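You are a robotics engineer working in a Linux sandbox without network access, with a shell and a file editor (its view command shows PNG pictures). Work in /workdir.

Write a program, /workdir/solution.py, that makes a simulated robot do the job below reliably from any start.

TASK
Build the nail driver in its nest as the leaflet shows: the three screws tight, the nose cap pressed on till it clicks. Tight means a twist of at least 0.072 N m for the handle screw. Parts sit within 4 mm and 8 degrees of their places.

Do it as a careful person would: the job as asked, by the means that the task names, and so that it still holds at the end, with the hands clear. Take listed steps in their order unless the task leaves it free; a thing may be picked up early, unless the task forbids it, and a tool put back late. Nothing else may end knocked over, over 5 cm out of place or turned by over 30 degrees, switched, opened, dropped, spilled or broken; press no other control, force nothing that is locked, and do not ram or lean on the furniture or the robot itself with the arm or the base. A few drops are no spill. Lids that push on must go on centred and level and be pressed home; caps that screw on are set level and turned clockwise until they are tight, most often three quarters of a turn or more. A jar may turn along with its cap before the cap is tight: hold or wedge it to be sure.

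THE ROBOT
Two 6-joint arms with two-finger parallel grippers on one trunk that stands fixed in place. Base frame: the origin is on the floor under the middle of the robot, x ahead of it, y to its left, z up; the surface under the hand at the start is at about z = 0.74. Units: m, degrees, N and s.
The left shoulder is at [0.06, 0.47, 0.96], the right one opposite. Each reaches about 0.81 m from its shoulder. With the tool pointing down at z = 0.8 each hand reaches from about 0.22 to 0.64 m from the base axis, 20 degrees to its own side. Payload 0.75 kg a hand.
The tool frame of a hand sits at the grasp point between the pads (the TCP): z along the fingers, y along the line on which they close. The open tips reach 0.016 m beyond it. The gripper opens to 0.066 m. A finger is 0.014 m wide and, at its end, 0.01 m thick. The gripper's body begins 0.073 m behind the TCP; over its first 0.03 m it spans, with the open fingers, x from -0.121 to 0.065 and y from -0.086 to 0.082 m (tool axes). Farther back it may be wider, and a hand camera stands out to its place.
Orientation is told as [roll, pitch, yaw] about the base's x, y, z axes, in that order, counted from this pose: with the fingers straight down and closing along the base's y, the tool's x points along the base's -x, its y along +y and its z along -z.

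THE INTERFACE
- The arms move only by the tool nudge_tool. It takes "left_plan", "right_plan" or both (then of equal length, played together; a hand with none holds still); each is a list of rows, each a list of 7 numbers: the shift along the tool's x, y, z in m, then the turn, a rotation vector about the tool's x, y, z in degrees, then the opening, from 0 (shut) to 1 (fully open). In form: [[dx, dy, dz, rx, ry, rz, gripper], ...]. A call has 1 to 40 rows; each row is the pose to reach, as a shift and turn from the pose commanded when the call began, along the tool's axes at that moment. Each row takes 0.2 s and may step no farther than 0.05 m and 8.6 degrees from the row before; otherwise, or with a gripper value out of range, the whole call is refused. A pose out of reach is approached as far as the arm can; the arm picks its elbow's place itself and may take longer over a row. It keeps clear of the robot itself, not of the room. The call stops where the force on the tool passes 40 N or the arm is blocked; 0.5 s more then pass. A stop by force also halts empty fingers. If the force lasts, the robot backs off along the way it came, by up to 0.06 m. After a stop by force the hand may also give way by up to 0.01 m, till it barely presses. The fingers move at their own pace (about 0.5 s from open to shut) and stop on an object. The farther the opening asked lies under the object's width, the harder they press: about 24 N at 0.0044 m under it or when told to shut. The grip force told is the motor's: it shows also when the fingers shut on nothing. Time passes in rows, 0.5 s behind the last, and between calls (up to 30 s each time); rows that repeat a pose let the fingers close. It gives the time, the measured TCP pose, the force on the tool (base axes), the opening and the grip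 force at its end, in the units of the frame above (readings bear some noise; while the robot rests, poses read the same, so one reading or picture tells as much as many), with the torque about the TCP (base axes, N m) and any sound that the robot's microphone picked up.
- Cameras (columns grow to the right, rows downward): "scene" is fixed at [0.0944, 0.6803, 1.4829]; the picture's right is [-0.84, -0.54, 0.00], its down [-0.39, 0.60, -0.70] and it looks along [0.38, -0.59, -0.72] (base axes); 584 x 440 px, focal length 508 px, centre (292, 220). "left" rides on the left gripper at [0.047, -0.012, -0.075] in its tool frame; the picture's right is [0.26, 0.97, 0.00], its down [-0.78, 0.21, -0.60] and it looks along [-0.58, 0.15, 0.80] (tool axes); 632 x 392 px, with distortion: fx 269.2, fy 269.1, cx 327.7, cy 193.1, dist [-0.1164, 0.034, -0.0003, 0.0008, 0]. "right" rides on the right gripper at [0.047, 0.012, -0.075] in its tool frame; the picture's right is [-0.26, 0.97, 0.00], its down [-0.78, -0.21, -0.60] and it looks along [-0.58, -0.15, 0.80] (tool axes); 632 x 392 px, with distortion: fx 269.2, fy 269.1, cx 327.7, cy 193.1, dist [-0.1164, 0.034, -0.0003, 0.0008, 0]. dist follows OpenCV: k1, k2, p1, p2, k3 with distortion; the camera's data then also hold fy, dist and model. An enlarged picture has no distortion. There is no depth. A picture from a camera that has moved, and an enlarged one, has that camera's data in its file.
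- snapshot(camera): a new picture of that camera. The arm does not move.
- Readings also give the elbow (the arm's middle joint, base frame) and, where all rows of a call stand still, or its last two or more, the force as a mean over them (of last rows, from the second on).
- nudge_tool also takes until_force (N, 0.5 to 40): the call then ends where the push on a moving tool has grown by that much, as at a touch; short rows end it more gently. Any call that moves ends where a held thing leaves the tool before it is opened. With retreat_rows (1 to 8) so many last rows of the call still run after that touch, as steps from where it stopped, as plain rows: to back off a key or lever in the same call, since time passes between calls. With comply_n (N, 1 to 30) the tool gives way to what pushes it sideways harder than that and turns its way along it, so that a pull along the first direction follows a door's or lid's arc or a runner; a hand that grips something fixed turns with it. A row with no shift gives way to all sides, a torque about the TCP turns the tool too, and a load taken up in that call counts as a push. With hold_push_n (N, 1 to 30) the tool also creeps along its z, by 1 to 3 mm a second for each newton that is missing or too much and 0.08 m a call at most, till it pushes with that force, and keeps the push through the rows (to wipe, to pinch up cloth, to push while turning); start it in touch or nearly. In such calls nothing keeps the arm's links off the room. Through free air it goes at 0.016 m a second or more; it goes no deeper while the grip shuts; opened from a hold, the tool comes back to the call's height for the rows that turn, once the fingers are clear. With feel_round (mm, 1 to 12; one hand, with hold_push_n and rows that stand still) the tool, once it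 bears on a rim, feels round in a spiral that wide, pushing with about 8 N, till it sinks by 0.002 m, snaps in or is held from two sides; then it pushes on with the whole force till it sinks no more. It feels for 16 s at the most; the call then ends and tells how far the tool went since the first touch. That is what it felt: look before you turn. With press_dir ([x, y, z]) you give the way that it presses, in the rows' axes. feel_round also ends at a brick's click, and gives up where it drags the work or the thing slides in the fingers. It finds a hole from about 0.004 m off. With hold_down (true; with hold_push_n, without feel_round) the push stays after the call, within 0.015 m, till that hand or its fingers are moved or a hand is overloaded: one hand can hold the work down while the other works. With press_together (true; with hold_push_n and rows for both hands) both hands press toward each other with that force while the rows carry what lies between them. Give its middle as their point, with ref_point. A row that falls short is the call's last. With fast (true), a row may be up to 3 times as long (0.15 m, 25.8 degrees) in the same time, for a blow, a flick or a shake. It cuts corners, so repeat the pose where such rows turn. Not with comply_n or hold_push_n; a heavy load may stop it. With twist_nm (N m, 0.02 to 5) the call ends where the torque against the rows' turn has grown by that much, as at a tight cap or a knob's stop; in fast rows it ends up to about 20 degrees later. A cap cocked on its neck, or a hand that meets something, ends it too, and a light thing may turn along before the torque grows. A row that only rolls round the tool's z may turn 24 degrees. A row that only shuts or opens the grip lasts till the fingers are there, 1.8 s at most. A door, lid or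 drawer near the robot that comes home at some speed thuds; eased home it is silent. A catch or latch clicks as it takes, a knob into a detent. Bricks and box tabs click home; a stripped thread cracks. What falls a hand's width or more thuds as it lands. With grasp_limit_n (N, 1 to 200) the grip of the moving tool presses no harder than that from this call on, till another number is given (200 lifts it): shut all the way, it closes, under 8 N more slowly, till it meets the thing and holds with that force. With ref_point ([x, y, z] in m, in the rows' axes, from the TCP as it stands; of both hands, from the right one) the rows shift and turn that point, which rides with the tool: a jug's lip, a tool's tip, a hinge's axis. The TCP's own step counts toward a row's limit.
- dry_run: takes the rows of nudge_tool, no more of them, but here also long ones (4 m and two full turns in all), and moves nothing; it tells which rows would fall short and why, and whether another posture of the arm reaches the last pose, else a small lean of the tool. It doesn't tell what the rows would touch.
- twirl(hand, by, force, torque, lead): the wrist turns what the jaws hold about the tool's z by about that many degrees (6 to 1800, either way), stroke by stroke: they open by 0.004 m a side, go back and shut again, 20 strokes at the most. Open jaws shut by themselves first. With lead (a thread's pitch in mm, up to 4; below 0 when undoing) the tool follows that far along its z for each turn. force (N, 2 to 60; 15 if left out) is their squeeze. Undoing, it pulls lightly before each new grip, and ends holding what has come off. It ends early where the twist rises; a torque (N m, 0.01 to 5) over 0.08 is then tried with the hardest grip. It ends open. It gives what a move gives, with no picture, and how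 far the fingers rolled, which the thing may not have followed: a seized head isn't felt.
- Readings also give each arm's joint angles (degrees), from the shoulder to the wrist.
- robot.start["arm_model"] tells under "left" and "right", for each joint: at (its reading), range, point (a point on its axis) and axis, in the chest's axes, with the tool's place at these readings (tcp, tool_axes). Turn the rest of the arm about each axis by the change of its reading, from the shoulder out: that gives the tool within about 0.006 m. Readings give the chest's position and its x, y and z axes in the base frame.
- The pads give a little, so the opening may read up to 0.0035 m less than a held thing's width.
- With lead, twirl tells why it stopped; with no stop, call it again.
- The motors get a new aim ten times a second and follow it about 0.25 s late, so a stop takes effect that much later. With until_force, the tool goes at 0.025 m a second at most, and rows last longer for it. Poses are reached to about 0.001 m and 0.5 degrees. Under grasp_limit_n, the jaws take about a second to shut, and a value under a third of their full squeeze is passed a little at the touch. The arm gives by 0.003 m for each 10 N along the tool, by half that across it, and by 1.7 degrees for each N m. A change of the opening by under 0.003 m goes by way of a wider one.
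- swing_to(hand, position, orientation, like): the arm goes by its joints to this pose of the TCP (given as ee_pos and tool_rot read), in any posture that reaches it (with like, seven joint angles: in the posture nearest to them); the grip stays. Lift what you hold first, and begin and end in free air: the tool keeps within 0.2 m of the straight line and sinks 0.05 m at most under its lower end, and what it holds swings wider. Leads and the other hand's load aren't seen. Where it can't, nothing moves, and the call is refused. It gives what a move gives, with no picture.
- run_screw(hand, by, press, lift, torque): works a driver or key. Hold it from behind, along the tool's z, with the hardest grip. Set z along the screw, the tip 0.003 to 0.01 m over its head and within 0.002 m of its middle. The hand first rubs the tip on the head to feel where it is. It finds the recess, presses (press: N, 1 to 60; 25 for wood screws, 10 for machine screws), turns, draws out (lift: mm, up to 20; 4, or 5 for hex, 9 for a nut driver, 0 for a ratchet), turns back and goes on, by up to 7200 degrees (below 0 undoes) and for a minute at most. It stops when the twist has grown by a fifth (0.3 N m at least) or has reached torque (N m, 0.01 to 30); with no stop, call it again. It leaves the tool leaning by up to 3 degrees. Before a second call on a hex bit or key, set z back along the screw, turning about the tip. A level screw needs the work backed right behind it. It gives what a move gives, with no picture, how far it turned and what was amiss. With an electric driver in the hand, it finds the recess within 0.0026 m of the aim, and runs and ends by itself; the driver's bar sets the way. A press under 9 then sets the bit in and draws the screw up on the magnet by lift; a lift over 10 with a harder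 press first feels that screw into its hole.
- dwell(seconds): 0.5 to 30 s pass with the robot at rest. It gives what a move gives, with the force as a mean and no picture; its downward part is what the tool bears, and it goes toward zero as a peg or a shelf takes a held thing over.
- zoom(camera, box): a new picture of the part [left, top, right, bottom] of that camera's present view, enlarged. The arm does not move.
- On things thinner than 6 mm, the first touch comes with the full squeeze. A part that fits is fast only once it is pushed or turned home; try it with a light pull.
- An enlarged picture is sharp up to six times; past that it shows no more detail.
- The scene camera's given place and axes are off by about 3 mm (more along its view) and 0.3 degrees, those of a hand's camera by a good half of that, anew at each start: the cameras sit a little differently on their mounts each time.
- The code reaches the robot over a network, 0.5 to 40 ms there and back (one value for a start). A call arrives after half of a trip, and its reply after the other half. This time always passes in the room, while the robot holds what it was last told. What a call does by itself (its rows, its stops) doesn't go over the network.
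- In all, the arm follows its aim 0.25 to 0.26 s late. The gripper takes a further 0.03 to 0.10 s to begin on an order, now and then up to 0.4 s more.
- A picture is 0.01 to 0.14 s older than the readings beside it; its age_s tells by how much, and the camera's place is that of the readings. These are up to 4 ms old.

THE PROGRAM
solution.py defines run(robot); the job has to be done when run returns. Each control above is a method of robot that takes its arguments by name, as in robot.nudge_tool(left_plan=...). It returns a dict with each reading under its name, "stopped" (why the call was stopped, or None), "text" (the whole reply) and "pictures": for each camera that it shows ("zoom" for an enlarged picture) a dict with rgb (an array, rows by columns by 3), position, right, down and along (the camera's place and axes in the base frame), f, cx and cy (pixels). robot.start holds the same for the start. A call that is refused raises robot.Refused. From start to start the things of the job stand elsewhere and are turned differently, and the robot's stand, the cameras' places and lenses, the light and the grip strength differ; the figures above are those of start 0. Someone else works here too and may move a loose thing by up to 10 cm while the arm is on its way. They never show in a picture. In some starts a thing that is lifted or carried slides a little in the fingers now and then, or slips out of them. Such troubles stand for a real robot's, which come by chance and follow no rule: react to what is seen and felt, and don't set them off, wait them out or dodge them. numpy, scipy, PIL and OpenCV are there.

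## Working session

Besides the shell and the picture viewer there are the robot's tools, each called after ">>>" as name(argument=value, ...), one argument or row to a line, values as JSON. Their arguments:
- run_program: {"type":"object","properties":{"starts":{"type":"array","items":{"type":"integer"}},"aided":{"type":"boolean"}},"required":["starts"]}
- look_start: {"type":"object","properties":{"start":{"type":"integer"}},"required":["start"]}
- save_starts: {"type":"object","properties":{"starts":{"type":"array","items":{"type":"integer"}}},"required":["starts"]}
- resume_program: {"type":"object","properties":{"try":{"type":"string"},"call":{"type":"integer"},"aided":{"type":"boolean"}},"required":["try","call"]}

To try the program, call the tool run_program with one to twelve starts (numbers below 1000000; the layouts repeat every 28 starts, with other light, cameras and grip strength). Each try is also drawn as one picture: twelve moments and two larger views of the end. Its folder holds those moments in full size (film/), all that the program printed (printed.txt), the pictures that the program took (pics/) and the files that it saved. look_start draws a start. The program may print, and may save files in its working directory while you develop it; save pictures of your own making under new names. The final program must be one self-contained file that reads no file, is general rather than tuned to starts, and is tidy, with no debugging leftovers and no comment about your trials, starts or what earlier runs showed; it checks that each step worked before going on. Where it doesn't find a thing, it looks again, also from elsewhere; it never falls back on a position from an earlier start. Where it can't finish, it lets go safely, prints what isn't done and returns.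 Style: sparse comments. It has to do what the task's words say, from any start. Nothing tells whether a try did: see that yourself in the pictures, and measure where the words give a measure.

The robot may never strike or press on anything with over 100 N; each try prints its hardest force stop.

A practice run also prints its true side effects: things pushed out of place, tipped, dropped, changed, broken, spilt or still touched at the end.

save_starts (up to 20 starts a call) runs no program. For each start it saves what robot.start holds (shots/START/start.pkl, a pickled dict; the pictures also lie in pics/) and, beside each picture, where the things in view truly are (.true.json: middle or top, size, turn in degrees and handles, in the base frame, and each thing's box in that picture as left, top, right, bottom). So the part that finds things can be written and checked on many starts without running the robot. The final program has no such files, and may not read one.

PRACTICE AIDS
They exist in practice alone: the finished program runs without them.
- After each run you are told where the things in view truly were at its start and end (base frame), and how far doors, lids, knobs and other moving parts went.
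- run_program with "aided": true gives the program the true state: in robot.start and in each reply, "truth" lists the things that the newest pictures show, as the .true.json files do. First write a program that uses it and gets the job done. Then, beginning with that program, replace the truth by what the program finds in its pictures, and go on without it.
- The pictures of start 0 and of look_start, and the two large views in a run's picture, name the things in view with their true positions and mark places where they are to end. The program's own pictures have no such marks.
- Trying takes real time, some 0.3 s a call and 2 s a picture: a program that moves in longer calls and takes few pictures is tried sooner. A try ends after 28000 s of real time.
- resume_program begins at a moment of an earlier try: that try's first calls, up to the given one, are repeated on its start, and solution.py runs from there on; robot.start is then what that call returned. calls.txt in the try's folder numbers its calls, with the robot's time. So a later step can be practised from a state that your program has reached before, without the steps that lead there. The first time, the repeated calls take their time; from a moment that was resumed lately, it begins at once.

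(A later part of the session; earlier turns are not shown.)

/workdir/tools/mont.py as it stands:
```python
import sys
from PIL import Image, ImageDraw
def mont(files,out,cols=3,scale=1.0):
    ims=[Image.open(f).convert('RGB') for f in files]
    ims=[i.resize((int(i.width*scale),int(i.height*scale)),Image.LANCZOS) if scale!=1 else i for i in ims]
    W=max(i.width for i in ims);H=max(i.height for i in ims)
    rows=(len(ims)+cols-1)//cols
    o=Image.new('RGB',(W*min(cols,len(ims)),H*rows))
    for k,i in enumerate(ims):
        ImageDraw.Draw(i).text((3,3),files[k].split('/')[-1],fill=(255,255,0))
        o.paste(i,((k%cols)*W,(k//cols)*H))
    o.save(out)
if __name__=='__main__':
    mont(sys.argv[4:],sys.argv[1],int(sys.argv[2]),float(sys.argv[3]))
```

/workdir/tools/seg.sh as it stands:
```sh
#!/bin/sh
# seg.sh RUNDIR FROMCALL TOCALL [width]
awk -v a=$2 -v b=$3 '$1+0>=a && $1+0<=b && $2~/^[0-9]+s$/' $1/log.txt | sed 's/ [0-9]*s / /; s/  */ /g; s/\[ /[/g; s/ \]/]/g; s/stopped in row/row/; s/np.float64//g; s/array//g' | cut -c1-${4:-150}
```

```bash
cd /workdir; grep -n 'set down' runs/041_start170/log.txt | head -2; ls runs/041_start190/v011[0-9]*.jpg runs/041_start170/v01[01][0-9]*.jpg; cat tools/vdev.py; cat src/c_view.py
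```

```text
20:110 470s set down [0.76 0.8 ] [-0.56 -0.1  -1.99  1.04 -8.69  0.09]
21:114 482s set down [-0.66 -1.58 -0.03]
runs/041_start170/v0110_014.jpg
runs/041_start170/v0110_015.jpg
runs/041_start170/v0116_016.jpg
runs/041_start190/v0113_014.jpg
runs/041_start190/v0113_015.jpg
runs/041_start190/v0118_016.jpg
exec(open('/workdir/tools/sdev.py').read())
BB=Bench(Stub())
def loadview(f):
    r=pickle.load(open(f,'rb'));bl=[]
    for n,T in r['blockers']:
        bl.append((BB.part(n).shape if isinstance(n,str) else (PALM if n>70 else fingers(n)),T))
    v=View(dict(rgb=cv2.imdecode(r['rgb'],1),f=r['f'],cx=r['centre'][0]+.5,cy=r['centre'][1]+.5),r['pose'],bl)
    v.rec=r;return v
def rawview(f):
    j=json.load(open(f.replace('.png','.json')));j=j.get('camera',j) if isinstance(j.get('camera'),dict) else j
    p=dict(j,rgb=cv2.imread(f)[...,::-1].copy());return View(p,campose(p))

# ---------------------------------------------------------------- pictures

def agreement(fall, looks):
    """How well the falls of log RGB (points, colours, rows, columns) across edge points agree with their looks."""
    shown = np.einsum('ncvu,nc->nvu', fall, np.float32(looks[:, :3]))
    shown, plain = shown / (abs(shown) + 0.08), looks[:, 3] > 0
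    contrast = np.sqrt(np.einsum('ncvu,ncvu->nvu', fall[plain], fall[plain]))
    shown[plain] += contrast / (contrast + 0.16) * (1 - np.maximum(shown[plain], 0))
    return shown


class View:
    """An undistorted picture, the camera's believed pose and what is known to block its sight."""

    def __init__(self, picture, pose, blockers=()):
        self.rgb = np.ascontiguousarray(picture['rgb'])
        self.soft = cv2.GaussianBlur(self.rgb.astype(np.float32), (0, 0), 0.7) + 10
        self.f, self.centre = picture['f'], np.array([picture['cx'], picture['cy']]) - 0.5
        self.size = np.array(self.rgb.shape[1::-1])
        self.pose = pose
        self.blockers = []
        for shape, T in blockers:
            uv = self.project(apply(T, shape.corners))
            self.blockers.append((shape, inv(T) @ pose, uv.min(axis=0) - 5, uv.max(axis=0) + 5))

    def pixels(self, P):
        """Pixels of points given in the camera's frame."""
        return self.centre + self.f * P[..., :2] / np.maximum(P[..., 2:], 1e-3)

    def project(self, P):
        return self.pixels(apply(inv(self.pose), P))

    def sample(self, pixels):
        pixels = np.float32(pixels)
        return cv2.remap(self.soft, pixels[..., 0], pixels[..., 1], cv2.INTER_LINEAR, borderMode=cv2.BORDER_REPLICATE)

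    def free(self, P, subject=None):
        """Which points of the camera's frame are in the picture and not hidden by anything but the subject."""
        uv = self.pixels(P)
        ok = (P[:, 2] > 0.02) & (uv > 2).all(axis=1) & (uv < self.size - 3).all(axis=1)
        for shape, back, low, high in self.blockers:
            behind = ok & (uv > low).all(axis=1) & (uv < high).all(axis=1)
            if shape is not subject and behind.any():
                nearer = P[behind] - 5 * MM * unit(P[behind])
                ok[behind] = ~shape.hides(back[:3, 3], apply(back, nearer), 0.7 * MM)
        return ok

    def edges(self, shape, T, gap=5):
        """Edge points of the shape at T (camera's frame), their pixels, outward normals and looks."""
        step, rows = gap * np.clip(apply(T, shape.corners)[:, 2].mean(), 0.07, 3) / self.f, []
        for member, M in shape.members:
            line = member.edges(T @ M, step)
            line = line[self.free(apply(T @ M, line[:, :3]), member)]
            rows.append(np.c_[apply(M, line[:, :3]), line[:, 3:6] @ M[:3, :3].T, line[:, 6:]])
        rows = np.vstack(rows)
        uv = self.pixels(apply(T, rows[:, :3]))
        along = unit(self.pixels(apply(T, rows[:, :3] + 1e-4 * rows[:, 3:6])) - uv)
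        return rows[:, :3], uv, np.c_[-along[:, 1], along[:, 0]], rows[:, 6:]

    def strength(self, uv, normals, looks, offsets):
        """How well an edge shows at each offset along each normal."""
        at = uv[:, None] + offsets[..., None] * normals[:, None]
        inner, outer = self.sample(at - normals[:, None]), self.sample(at + normals[:, None])
        fall, light = np.log(inner / outer), (inner + outer).sum(axis=2)
        shown, plain = np.einsum('nkc,nc->nk', fall, looks[:, :3]), looks[:, 3:]
        shown = np.where((shown.max(axis=1, keepdims=True) < 0.09) & (plain > 0), plain * norm(fall, axis=2), shown)
        return shown * light / light.mean(axis=1, keepdims=True)

    def fit(self, shape, pose, cov, reach=8, start=None):
        """Fits the shape's edges, with `pose` and `cov` as the prior.

        Gives the pose, its covariance and the share of the edges that were found.
        """
        prior, weight = inv(self.pose) @ pose, inv(cov)
        T = prior if start is None else inv(self.pose) @ start
        for wide in np.geomspace(reach, 2.5, 6):
            P, uv, normals, looks = self.edges(shape, T)
            if len(P) < 8:
                return pose, cov, 0.0
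            offsets = np.arange(-np.ceil(wide) - 1, np.ceil(wide) + 1.1, 0.5)
            s = self.strength(uv, normals, looks, offsets)
            before, peak, after = s[:, :-2], s[:, 1:-1], s[:, 2:]
            merit = np.sqrt(np.maximum(peak, 0)) * (peak >= before) * (peak > after)
            pick = np.arange(len(P)), np.argmax(merit * np.exp(-(offsets[1:-1] / wide) ** 2), axis=1)
            bend = np.maximum(2 * peak[pick] - before[pick] - after[pick], 1e-6)
            found = offsets[1:-1][pick[1]] + np.clip(0.25 * (after[pick] - before[pick]) / bend, -.5, .5)
            trust = np.clip((merit[pick] ** 2 - 0.02) / 0.08, 0, 1)
            goal = uv + found[:, None] * normals
            for _ in range(4):
                seen = apply(T, P)
                miss = np.sum((goal - self.pixels(seen)) * normals, axis=1)
                slope = np.c_[normals, -np.sum(normals * seen[:, :2], axis=1) / seen[:, 2]] * self.f / seen[:, 2:]
                slope = slope @ T[:3, :3]
                J = np.c_[slope, np.cross(P, slope)]
                w = trust / (1 + (miss / (0.3 * wide)) ** 2) ** 2 / max(2.0, len(P) / 60)
                info = weight + J.T @ (w[:, None] * J)
                T = T @ twist(np.linalg.solve(info, J.T @ (w * miss) - weight @ untwist(inv(prior) @ T)))
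        return self.pose @ T, inv(info), float(np.mean(trust * (abs(miss) < 1.3)))

    def search(self, shape, poses, reach):
        """Slides each pose across the picture by up to `reach` pixels; gives the best one and where it slid to."""
        blur = max(1.0, reach / 14)
        n = int(reach / blur)
        corners = np.clip(self.project(np.vstack([apply(T, shape.corners) for T in poses])), 0, self.size)
        near = 1 - 0.1 * np.sum((np.mgrid[-n:n + 1, -n:n + 1] / max(n, 1)) ** 2, axis=0)
        low = np.int32(np.clip(corners.min(axis=0) - reach - 4, 0, self.size - 8 * blur))
        high = np.int32(np.clip(corners.max(axis=0) + reach + 4, low + 8 * blur, self.size))
        crop = self.soft[low[1]:high[1], low[0]:high[0]]
        small = cv2.GaussianBlur(np.log(cv2.resize(crop, None, fx=1 / blur, fy=1 / blur, interpolation=cv2.INTER_AREA)), (0, 0), 0.8)
        slopes = np.array([cv2.split(cv2.Sobel(small, -1, *d, ksize=1, scale=-0.5)) for d in ((1, 0), (0, 1))])
        slopes = np.pad(slopes, [(0, 0)] * 2 + [(n + 1, n + 2)] * 2)
        windows = np.lib.stride_tricks.sliding_window_view(slopes, (2 * n + 1,) * 2, (2, 3))
        results, gap = [], max(2.5 * blur, np.ptp(corners, axis=0).max() / 50)
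        for pose in poses:
            T = inv(self.pose) @ pose
            P, uv, normals, looks = self.edges(shape, T, gap)
            u, v = (np.int32((uv - low + 0.5) / blur) + 1).T
            fall = np.einsum('dcnvu,nd->ncvu', windows[:, :, v, u], np.float32(normals))
            score = agreement(fall, looks).sum(axis=0) * near
            v, u = np.unravel_index(np.argmax(score), score.shape)
            T[:2, 3] += np.array([u - n, v - n]) * blur * (apply(T, P)[:, 2].mean() if len(P) else 0) / self.f
            results.append((score.max() / (len(uv) + 10), pose, self.pose @ T))
        return max(results, key=lambda r: r[0])[1:]

    def sees(self, shape, pose):
        """The share of the shape's edges that are in sight."""
        T = inv(self.pose) @ pose
        if not self.free(apply(T, shape.corners), shape).any():
            return 0.0
        rows = shape.edges(T, np.ptp(shape.corners) / 20)
        return self.free(apply(T, rows[:, :3]), shape).sum() / max(len(rows), 1)

    def track(self, shape, poses, cov, reach):
        """Finds the shape within `reach` mm of one of these poses."""
        T = inv(self.pose) @ poses[0]
        depths = apply(T, self.edges(shape, T, 12)[0])[:, 2]
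        pixels = reach * MM * self.f / max(depths.mean() if len(depths) else 0.2, 0.05)
        found = [(guise, *self.search(guise, poses, pixels)) for guise in shape.guises]
        return max((self.fit(guise, pose, cov, max(5, pixels / 8), start) for guise, pose, start in found), key=lambda fit: fit[2])

    def covered(self, solids):
        """The pixels that (solid, pose before the camera) pairs cover."""
        mask = np.zeros(self.rgb.shape[:2], np.float32)
        for solid, T in solids:
            seen = apply(T, solid.corners)
            if seen[:, 2].max() > 0.02:
                seen[:, 2] = np.maximum(seen[:, 2], 0.01)
                cv2.fillConvexPoly(mask, cv2.convexHull(np.int32(self.pixels(seen))), 1)
        return mask

    def clear(self):
        """The pixels that show nothing known, bare surfaces aside."""
        known = [(solid, inv(back)) for shape, back, _, _ in self.blockers for solid in shape.solids[shape.surfaces:]]
        return 1 - cv2.dilate(self.covered(known), np.ones((7, 7)))
```

```bash
cd /workdir; python tools/mont.py /tmp/m.png 3 0.9 runs/041_start170/v0110_014.jpg runs/041_start170/v0110_015.jpg runs/041_start170/v0116_016.jpg runs/041_start190/v0113_014.jpg runs/041_start190/v0113_015.jpg runs/041_start190/v0118_016.jpg
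```

```text
(no output)
```

View /tmp/m.png

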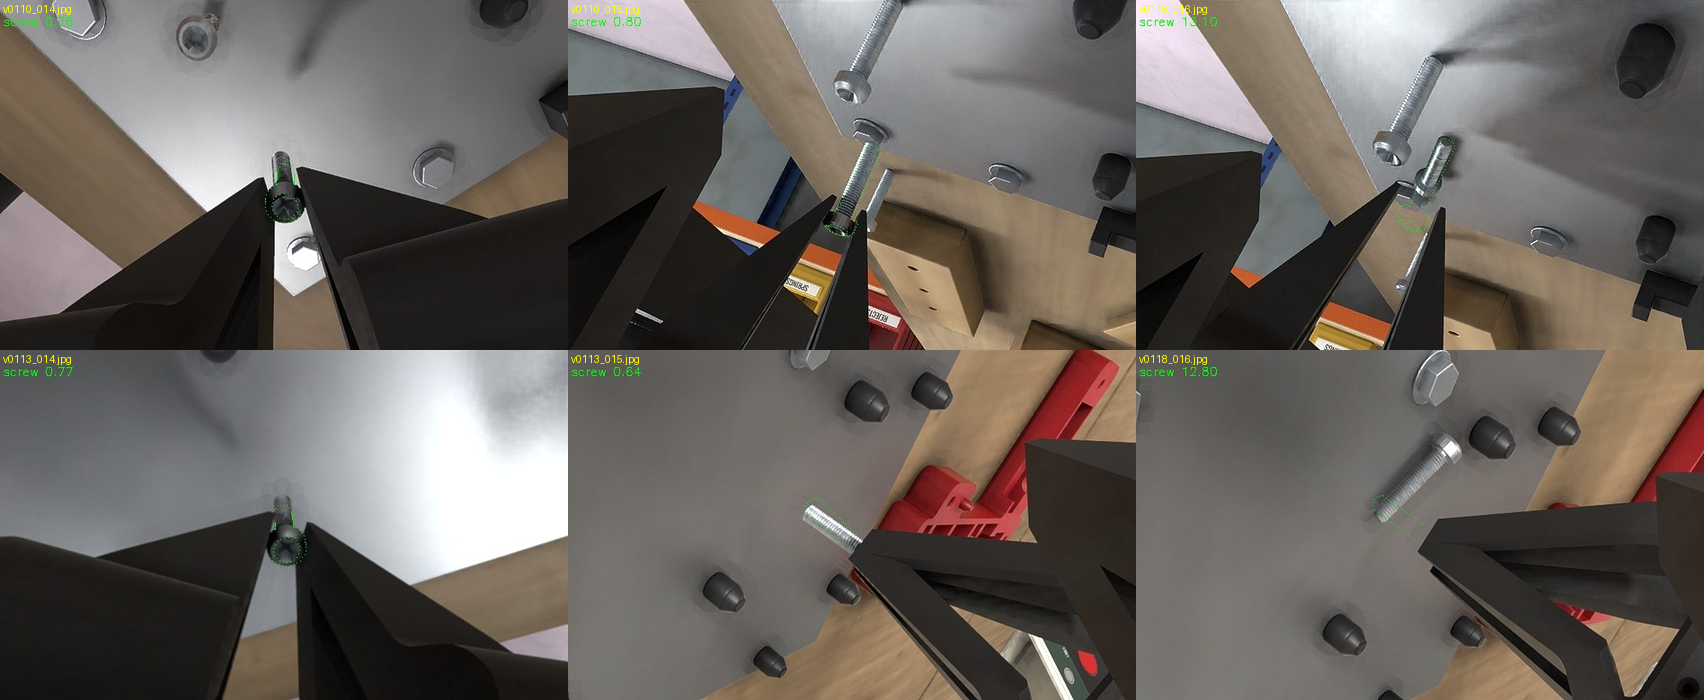

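```bash
cd /workdir; echo 194; tools/seg.sh runs/041_start194 240 360 120 | grep -v 'pose_of' | grep 'step\|PLAN\|over\|arrived' | sed 's/\] \[[-0-9. ]*\] T/] T/' | head -16; echo 179;  tools/seg.sh runs/041_start179 470 562 150 | grep 'step\|PLAN\|over\|arrived' | sed 's/\] \[[-0-9. ]*\] T/] T/'; echo 190;  tools/seg.sh runs/041_start190 429 504 150 | grep 'step\|PLAN\|over\|arrived' | sed 's/\] \[[-0-9. ]*\] T/] T/'; echo 186; tools/seg.sh runs/041_start186 241 310 150 | grep 'SLIDE\|drag\|pick\|TRUTH\|sight'
```

```text
194
244 over left [0.9 0.9] [0.05 -0.01 0.06 0.1 0.02 -0.03]
253 step 1.5 [0.06 -0.74 -4.58] high 1.4 7.9 [0.93 0.88] T[-2, 0, 5] t3 y-90.0
256 step 2.5 [-0.18 -0.76 -2.69] high 2.6 2.9 [0.91 0.88] T[-2, 0, 3] t0 y-90.0
259 step 3.5 [-0.15 -0.75 -2.6] high 2.5 2.8 [0.92 0.89] T[-2, 0, 3] t0 y-90.0
262 step None [-0.08 -0.77 -2.64] high 2.6 2.8 [0.91 0.9] T[-2, 0, 3] t0 y-90.0
269 step 1.5 [-0.08 -0. -2.62] high 2.5 2.8 [0.9 0.89] T[-2, -1, 3] t0 y-90.0
272 step 2.5 [0.04 -0.15 -2.52] high 2.4 2.6 [0.91 0.88] T[-2, -1, 3] t0 y-90.0
275 step 3.5 [0.01 -0.19 -2.61] high 2.5 2.7 [0.9 0.88] T[-2, -1, 3] t0 y-90.0
278 step None [0.09 -0.34 -2.5] high 2.4 2.6 [0.91 0.88] T[-2, 0, 3] t0 y-90.0
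287 step 1.5 [-0.37 0.14 -2.43] high 2.1 2.8 [0.91 0.89] T[-2, -1, 3] t0 y-90.0
290 step 2.5 [-0.4 0.21 -2.55] high 2.4 2.8 [0.9 0.87] T[-2, -1, 3] t0 y-90.0
293 step 3.5 [-0.32 0.19 -2.55] high 2.5 2.7 [0.9 0.88] T[-2, -1, 3] t0 y-90.0
296 step None [-0.36 0.14 -2.58] high 2.4 2.8 [0.9 0.85] T[-2, -1, 3] t0 y-90.0
308 step 1.5 [-0.39 -0.1 -2.48] high 2.3 2.8 [0.91 0.89] T[-2, -1, 3] t0 y-90.0
311 step 2.5 [-0.36 -0.19 -2.4] high 2.2 2.9 [0.91 0.88] T[-2, -1, 3] t0 y-90.0
314 step 3.5 [-0.44 -0.16 -2.46] high 2.3 2.7 [0.9 0.88] T[-2, -1, 3] t0 y-90.0
179
483 over left [0.74 0.75] [-0.24 0. -0.8 -0.61 -2.36 -0.16]
497 step 1.5 [-0.31 -0.63 -0.98] high 0.7 1.3 [0.72 0.68] T[0, 1, 8] t0 y-90.0
500 step 1.5 [0.75 -1.72 -6.6] high 5.4 7.6 [0.67 0.75] T[-1, 3, 7] t1 y-90.0
503 step 2.5 [0.69 -2.31 -6.49] high 4.6 8.2 [0.68 0.73] T[-1, 3, 7] t1 y-90.0
506 step 3.5 [0.91 -2.26 -6.32] high 4.4 8.1 [0.65 0.75] T[-1, 3, 6] t2 y-90.0
509 step None [1.26 -2.16 -5.96] high 4.4 7.4 [0.59 0.66] T[-1, 3, 6] t2 y-90.0
523 step 1.5 [1.07 0.8 -0.08] high -0.2 0.4 [0.66 0.67] T[-1, 0, 7] t0 y-90.0
526 step 1.5 [1.41 -0.07 -7.2] high 6.1 7.7 [0.67 0.7] T[-1, 1, 7] t1 y-91.0
529 step 2.5 [1.45 -0.36 -6.94] high 5.2 8.4 [0.61 0.65] T[-1, 1, 7] t2 y-91.0
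532 step 3.5 [2.27 -0.64 -6.18] high 4.5 7.0 [0.59 0.68] T[-1, 1, 7] t2 y-91.0
535 step None [2.29 -0.44 -6.18] high 5.0 7.2 [0.58 0.65] T[-2, 1, 7] t2 y-91.0
547 step 1.5 [3.19 -2.41 -6.8] high 5.5 8.0 [0.38 0.51] T[-5, 3, 9] t6 y-90.0
550 step 2.5 [4.09 -2.98 -1.15] high -3.8 7.2 [0.39 0.68] T[-5, 3, 8] t5 y-90.0
553 step 3.5 [0.69 0.99 3.1] high -3.6 -2.6 [0.69 0.6] T[-2, 0, 4] t1 y-90.0
556 step 1.5 [-0.23 0.55 -0.73] high 0.1 1.3 [0.71 0.64] T[-1, 0, 1] t0 y-90.0
556 arrived True 0.0
562 PLAN screw ('right', 0.5, 6, 4.0, ([0., 0., -1.]), ([0., 0., -1.]))
190
429 PLAN drilled half ('left', 2.28, 6, 0.0, ([0.34, 0. , -0.94]), ([0.34, 0. , -0.94]))
446 over right [0.79 0.77] [-0.3 -0.11 0.2 -0.32 -1.05 -0.07]
453 step 1.5 [0.29 -1.27 0.46] high -1.0 0.3 [0.74 0.72] T[0, 2, 7] t1 y-90.0
456 step 1.5 [-1.08 -3.48 -6.97] high 5.7 8.3 [0.77 0.72] T[1, 4, 7] t1 y-90.0
459 step 2.5 [-0.98 -4.17 -7.14] high 4.6 9.8 [0.71 0.73] T[1, 5, 8] t1 y-90.0
462 step 3.5 [-1.04 -2.71 -7.17] high 4.9 9.7 [0.77 0.68] T[2, 3, 8] t1 y-90.0
465 step None [-1.13 -3.85 -7.11] high 5.0 9.4 [0.75 0.71] T[2, 5, 8] t1 y-90.0
474 step 1.5 [-0.45 -0.45 -1.12] high 0.8 1.8 [0.67 0.47] T[1, 2, 9] t0 y-90.0
477 step 1.5 [-1.06 -3.17 -6.58] high 5.8 7.4 [0.78 0.74] T[2, 4, 7] t1 y-90.0
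480 step 2.5 [-1.1 -3.47 -7.04] high 5.2 9.1 [0.77 0.71] T[2, 4, 8] t1 y-90.0
483 step 3.5 [-1.09 -3.36 -7.06] high 4.7 9.6 [0.74 0.72] T[2, 4, 8] t1 y-90.0
486 step None [-1.15 -3.08 -6.92] high 4.9 9.1 [0.75 0.69] T[1, 4, 8] t1 y-89.0
495 step 1.5 [-0.91 -0.08 0.46] high -0.9 0.3 [0.66 0.72] T[0, 0, 8] t0 y-90.0
498 step 1.5 [-0.21 0.11 0.23] high -0.4 0.2 [0.78 0.84] T[0, 0, 1] t0 y-90.0
498 arrived True 0.0
504 PLAN screw ('right', 0.5, 6, 4.0, ([0., 0., -1.]), ([0., 0., -1.]))
186
241 TRUTH ram True [-4.68 0. 0.] T[-3, 0, 0] t90 y180.0
241 SLIDE ram ('right', 0.05, 6, 0, 0)
243 sight ram 0.56 [1.54 -0.45 -0.1 -0. 0.01 -0.35]
250 pick miss [-0.47 -0.36 1.14] width 16.5
251 drag [4.03 0.03 -3.45]
252 drag [3.48 0.9 -2.]
253 drag [3.77 1.06 -1.51]
256 TRUTH ram True [2.13 0. 0.] T[1, 0, 0] t90 y180.0
256 SLIDE ram ('right', 0.04, 6, 0, 0)
258 sight ram 0.69 [1.32 -0.34 -0.68 0. 0.03 -0.05]
269 pick miss [-0.47 -1.23 0.63] width 16.9
270 drag [4.88 -0.15 -4.46]
271 drag [5.12 0.46 -3.06]
272 drag [4.56 0.98 -3.02]
281 TRUTH ram True [1.95 0. 0.] T[1, 0, 0] t90 y180.0
281 SLIDE ram ('right', 0.04, 6, 0, 0)
284 sight ram 0.56 [0.51 -0.98 -0.51 0. 0.03 -0.19]
290 pick miss [-0.6 -0.24 1.67] width 16.8
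291 drag [3.49 -0.15 -3.47]
292 drag [3.17 0.58 -2.48]
293 drag [2.95 0.31 -1.56]
296 TRUTH ram True [2.9 0. 0.] T[1, 0, 0] t90 y180.0
296 SLIDE ram ('right', 0.04, 6, 0, 0)
298 sight ram 0.71 [0.45 -0.14 -0.6 0.01 0.03 -0.16]
303 pick miss [-0.29 0.2 1.73] width 16.5
304 drag [2.78 -0.72 -3.49]
305 drag [1.77 0.53 -0.53]
306 drag [0.78 0.59 0.]
309 TRUTH ram True [5.01 0. 0.] T[3, 0, 0] t90 y180.0
```

```bash
cd /workdir; for d in runs/041_*; do echo ${d: -3} $(grep -h 'SLIDE\| drag' $d/log.txt | sed 's/.*SLIDE.*/|/; s/.* drag//' | python3 -c "
import sys,re
print(' '.join('|' if l.startswith('|') else '(%s)'%','.join('%.0f'%float(x) for x in re.findall(r'-?\d+\.?\d*',l)) for l in sys.stdin))"); done; tools/seg.sh runs/041_start190 318 337 150; tools/seg.sh runs/041_start186 918 1050 110 | grep -v 'pose_of' | cut -c1-100 | grep -v 'align' | head -24
```

```text
168
170 | (1,0,1) (-0,0,1) | (1,0,-0)
176 | (-0,1,0) | (0,1,-0) | (-1,1,-0)
178 | (0,0,-0) | (0,-0,-1) | (2,0,-1) (-0,1,-0)
179 | (2,-0,-2) (-0,1,-0) | (1,-0,0) (0,-0,0) | (0,0,0)
183 | (-1,-1,-1) (-1,-1,-0) | (0,-0,-1)
184 | (2,0,-1) (1,-1,0) | (-1,-0,-2)
186 | (4,0,-3) (3,1,-2) (4,1,-2) | (5,-0,-4) (5,0,-3) (5,1,-3) | (3,-0,-3) (3,1,-2) (3,0,-2) | (3,-1,-3) (2,1,-1) (1,1,0) | (-1,-0,-2)
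187 | (1,-0,-0) (0,-0,0) | (-0,0,-1)
189 | (1,-0,-0) | (0,-1,-2)
190 | (-1,0,-1) | | (1,0,0)
194 | (0,-0,-0) | (-1,-1,-1)
318 TRUTH ram spring True [3.14 0. 0.] T[3, 1, -1] t90 y-1.0
318 SLIDE ram ('left', 0.06, 6, 0, 0)
321 sight ram 0.64 [-0.8 -0.82 -0.2 -0. -0.01 0.51]
331 pick miss [-1.13 1.91 -0.18] width 0.2
333 LOST ram Lost [([0.413, 0.012, 0.763], 90, -180.0)]
336 check ram 0 [0.89] [0.89] [4.71 -0.21 0.4] T[5, 1, 0] t90 y-180.0
336 TRUTH ram True [4.71 0. 0.] T[5, 1, 0] t90 y-180.0
336 SLIDE ram ('left', 0.06, 6, 0, 0)
918 TRUTH drilled half True [0.33 0. 0.] T[0, 0, 1] t0 y-90.0
918 CHECKPOINT screw0 cpu 469 {'swing_to': 3, 'nudge_tool': 2328, 'zoom': 717}
918 PLAN screw ('right', 1.33, 6, 4.0, ([-0.34, 0. , -0.94]), ([-0.34, 0. , -0.94]))
921 sight screw 0.87 [-0.74 0.63 0.33 0.03 -0.01 -4.88]
929 pick miss [-0.81 0.6 0.04] width 8.2
934 over left [0.87 0.68] [0.7 0.05 -1.76 0.67 -0.74 -0.16]
950 step None [-0.28 -0.39 5.83] high -5.9 -5.7 [0.79 0.53] [-0.31 -0.13 1.35 -0.4 1.02 0.09] T[1, 0
953 step None [1.03 0.14 -6.2] high 6.1 6.2 [0.78 0.52] [0.3 0.03 -0.65 -0.17 0.63 0.13] T[-1, 0, 18
971 step None [0.07 -0.1 3.18] high -3.2 -3.1 [0.74 0.59] [-0.42 -0.07 0.87 0.16 -0.21 -0.03] T[0, -
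974 step None [0.78 -0.51 1.4] high -1.4 -1.4 [0.78 0.24] [0.07 0.05 -0.06 -0.04 0.39 0.05] T[-1, 0,
974 arrived True 4.0
979 rise 0.81 [-0.01 0.67 4.52] T[0, 0, 4] t0 y56.0
979 rise 0.63 [-0.02 0.1 5.71] T[0, 0, 4] t0 y56.0
980 TRUTH screw True [-0. 0. 5.11] T[0, 0, 4] t0 y56.0
980 CHECKPOINT screw1 cpu 487 {'swing_to': 3, 'nudge_tool': 2445, 'zoom': 744}
980 PLAN screw ('right', 0.5, 6, 4.0, ([0., 0., -1.]), ([0., 0., -1.]))
982 sight screw 0.78 [-0.43 0.35 0.04 -0.06 -0.03 -5.22]
987 pick miss [0.54 -0.18 -0.01] width 7.7
992 over left [0.84 0.73] [-0.96 -0.13 0.18 -0.01 -7.6 -0.12]
1004 step None [-0.24 0.09 -2.22] high 2.2 2.3 [0.79 0.71] [-0.04 0.04 -0.07 -0.24 0.46 -0.07] T[-2,
1007 step None [1.36 -1.23 -13.14] high 12.1 13.5 [0.81 0.62] [-0.69 -0.29 -0.13 3.95 -9.44 1.72] T[
1020 step None [1.52 0.24 -2.29] high 2.1 2.4 [0.95 0.73] [0.06 -0.15 -0.06 1.57 -0.82 0.77] T[-4, 0
1023 step None [4.07 -5.6 -12.47] high 12.4 12.5 [0.74 0.48] [0.34 0.26 -1.02 1.55 -1.09 0.5] T[-5, 
1030 step None [0.96 -0.06 -2.59] high 2.4 2.7 [0.76 0.46] [0.31 -0.08 -0.11 0.41 2.21 0.22] T[-2, -
```

```bash
cd /workdir && wc -l src/*.py
```

```text
    89 src/a_geom.py
   165 src/b_shape.py
   155 src/c_view.py
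   252 src/d_arm.py
   170 src/e_parts.py
   306 src/f_bench.py
   204 src/g_survey.py
   144 src/h_search.py
    60 src/i_plan.py
   259 src/j_hands.py
    82 src/k_driver.py
    25 src/kin0.py
   280 src/m_job.py
  2191 total
```

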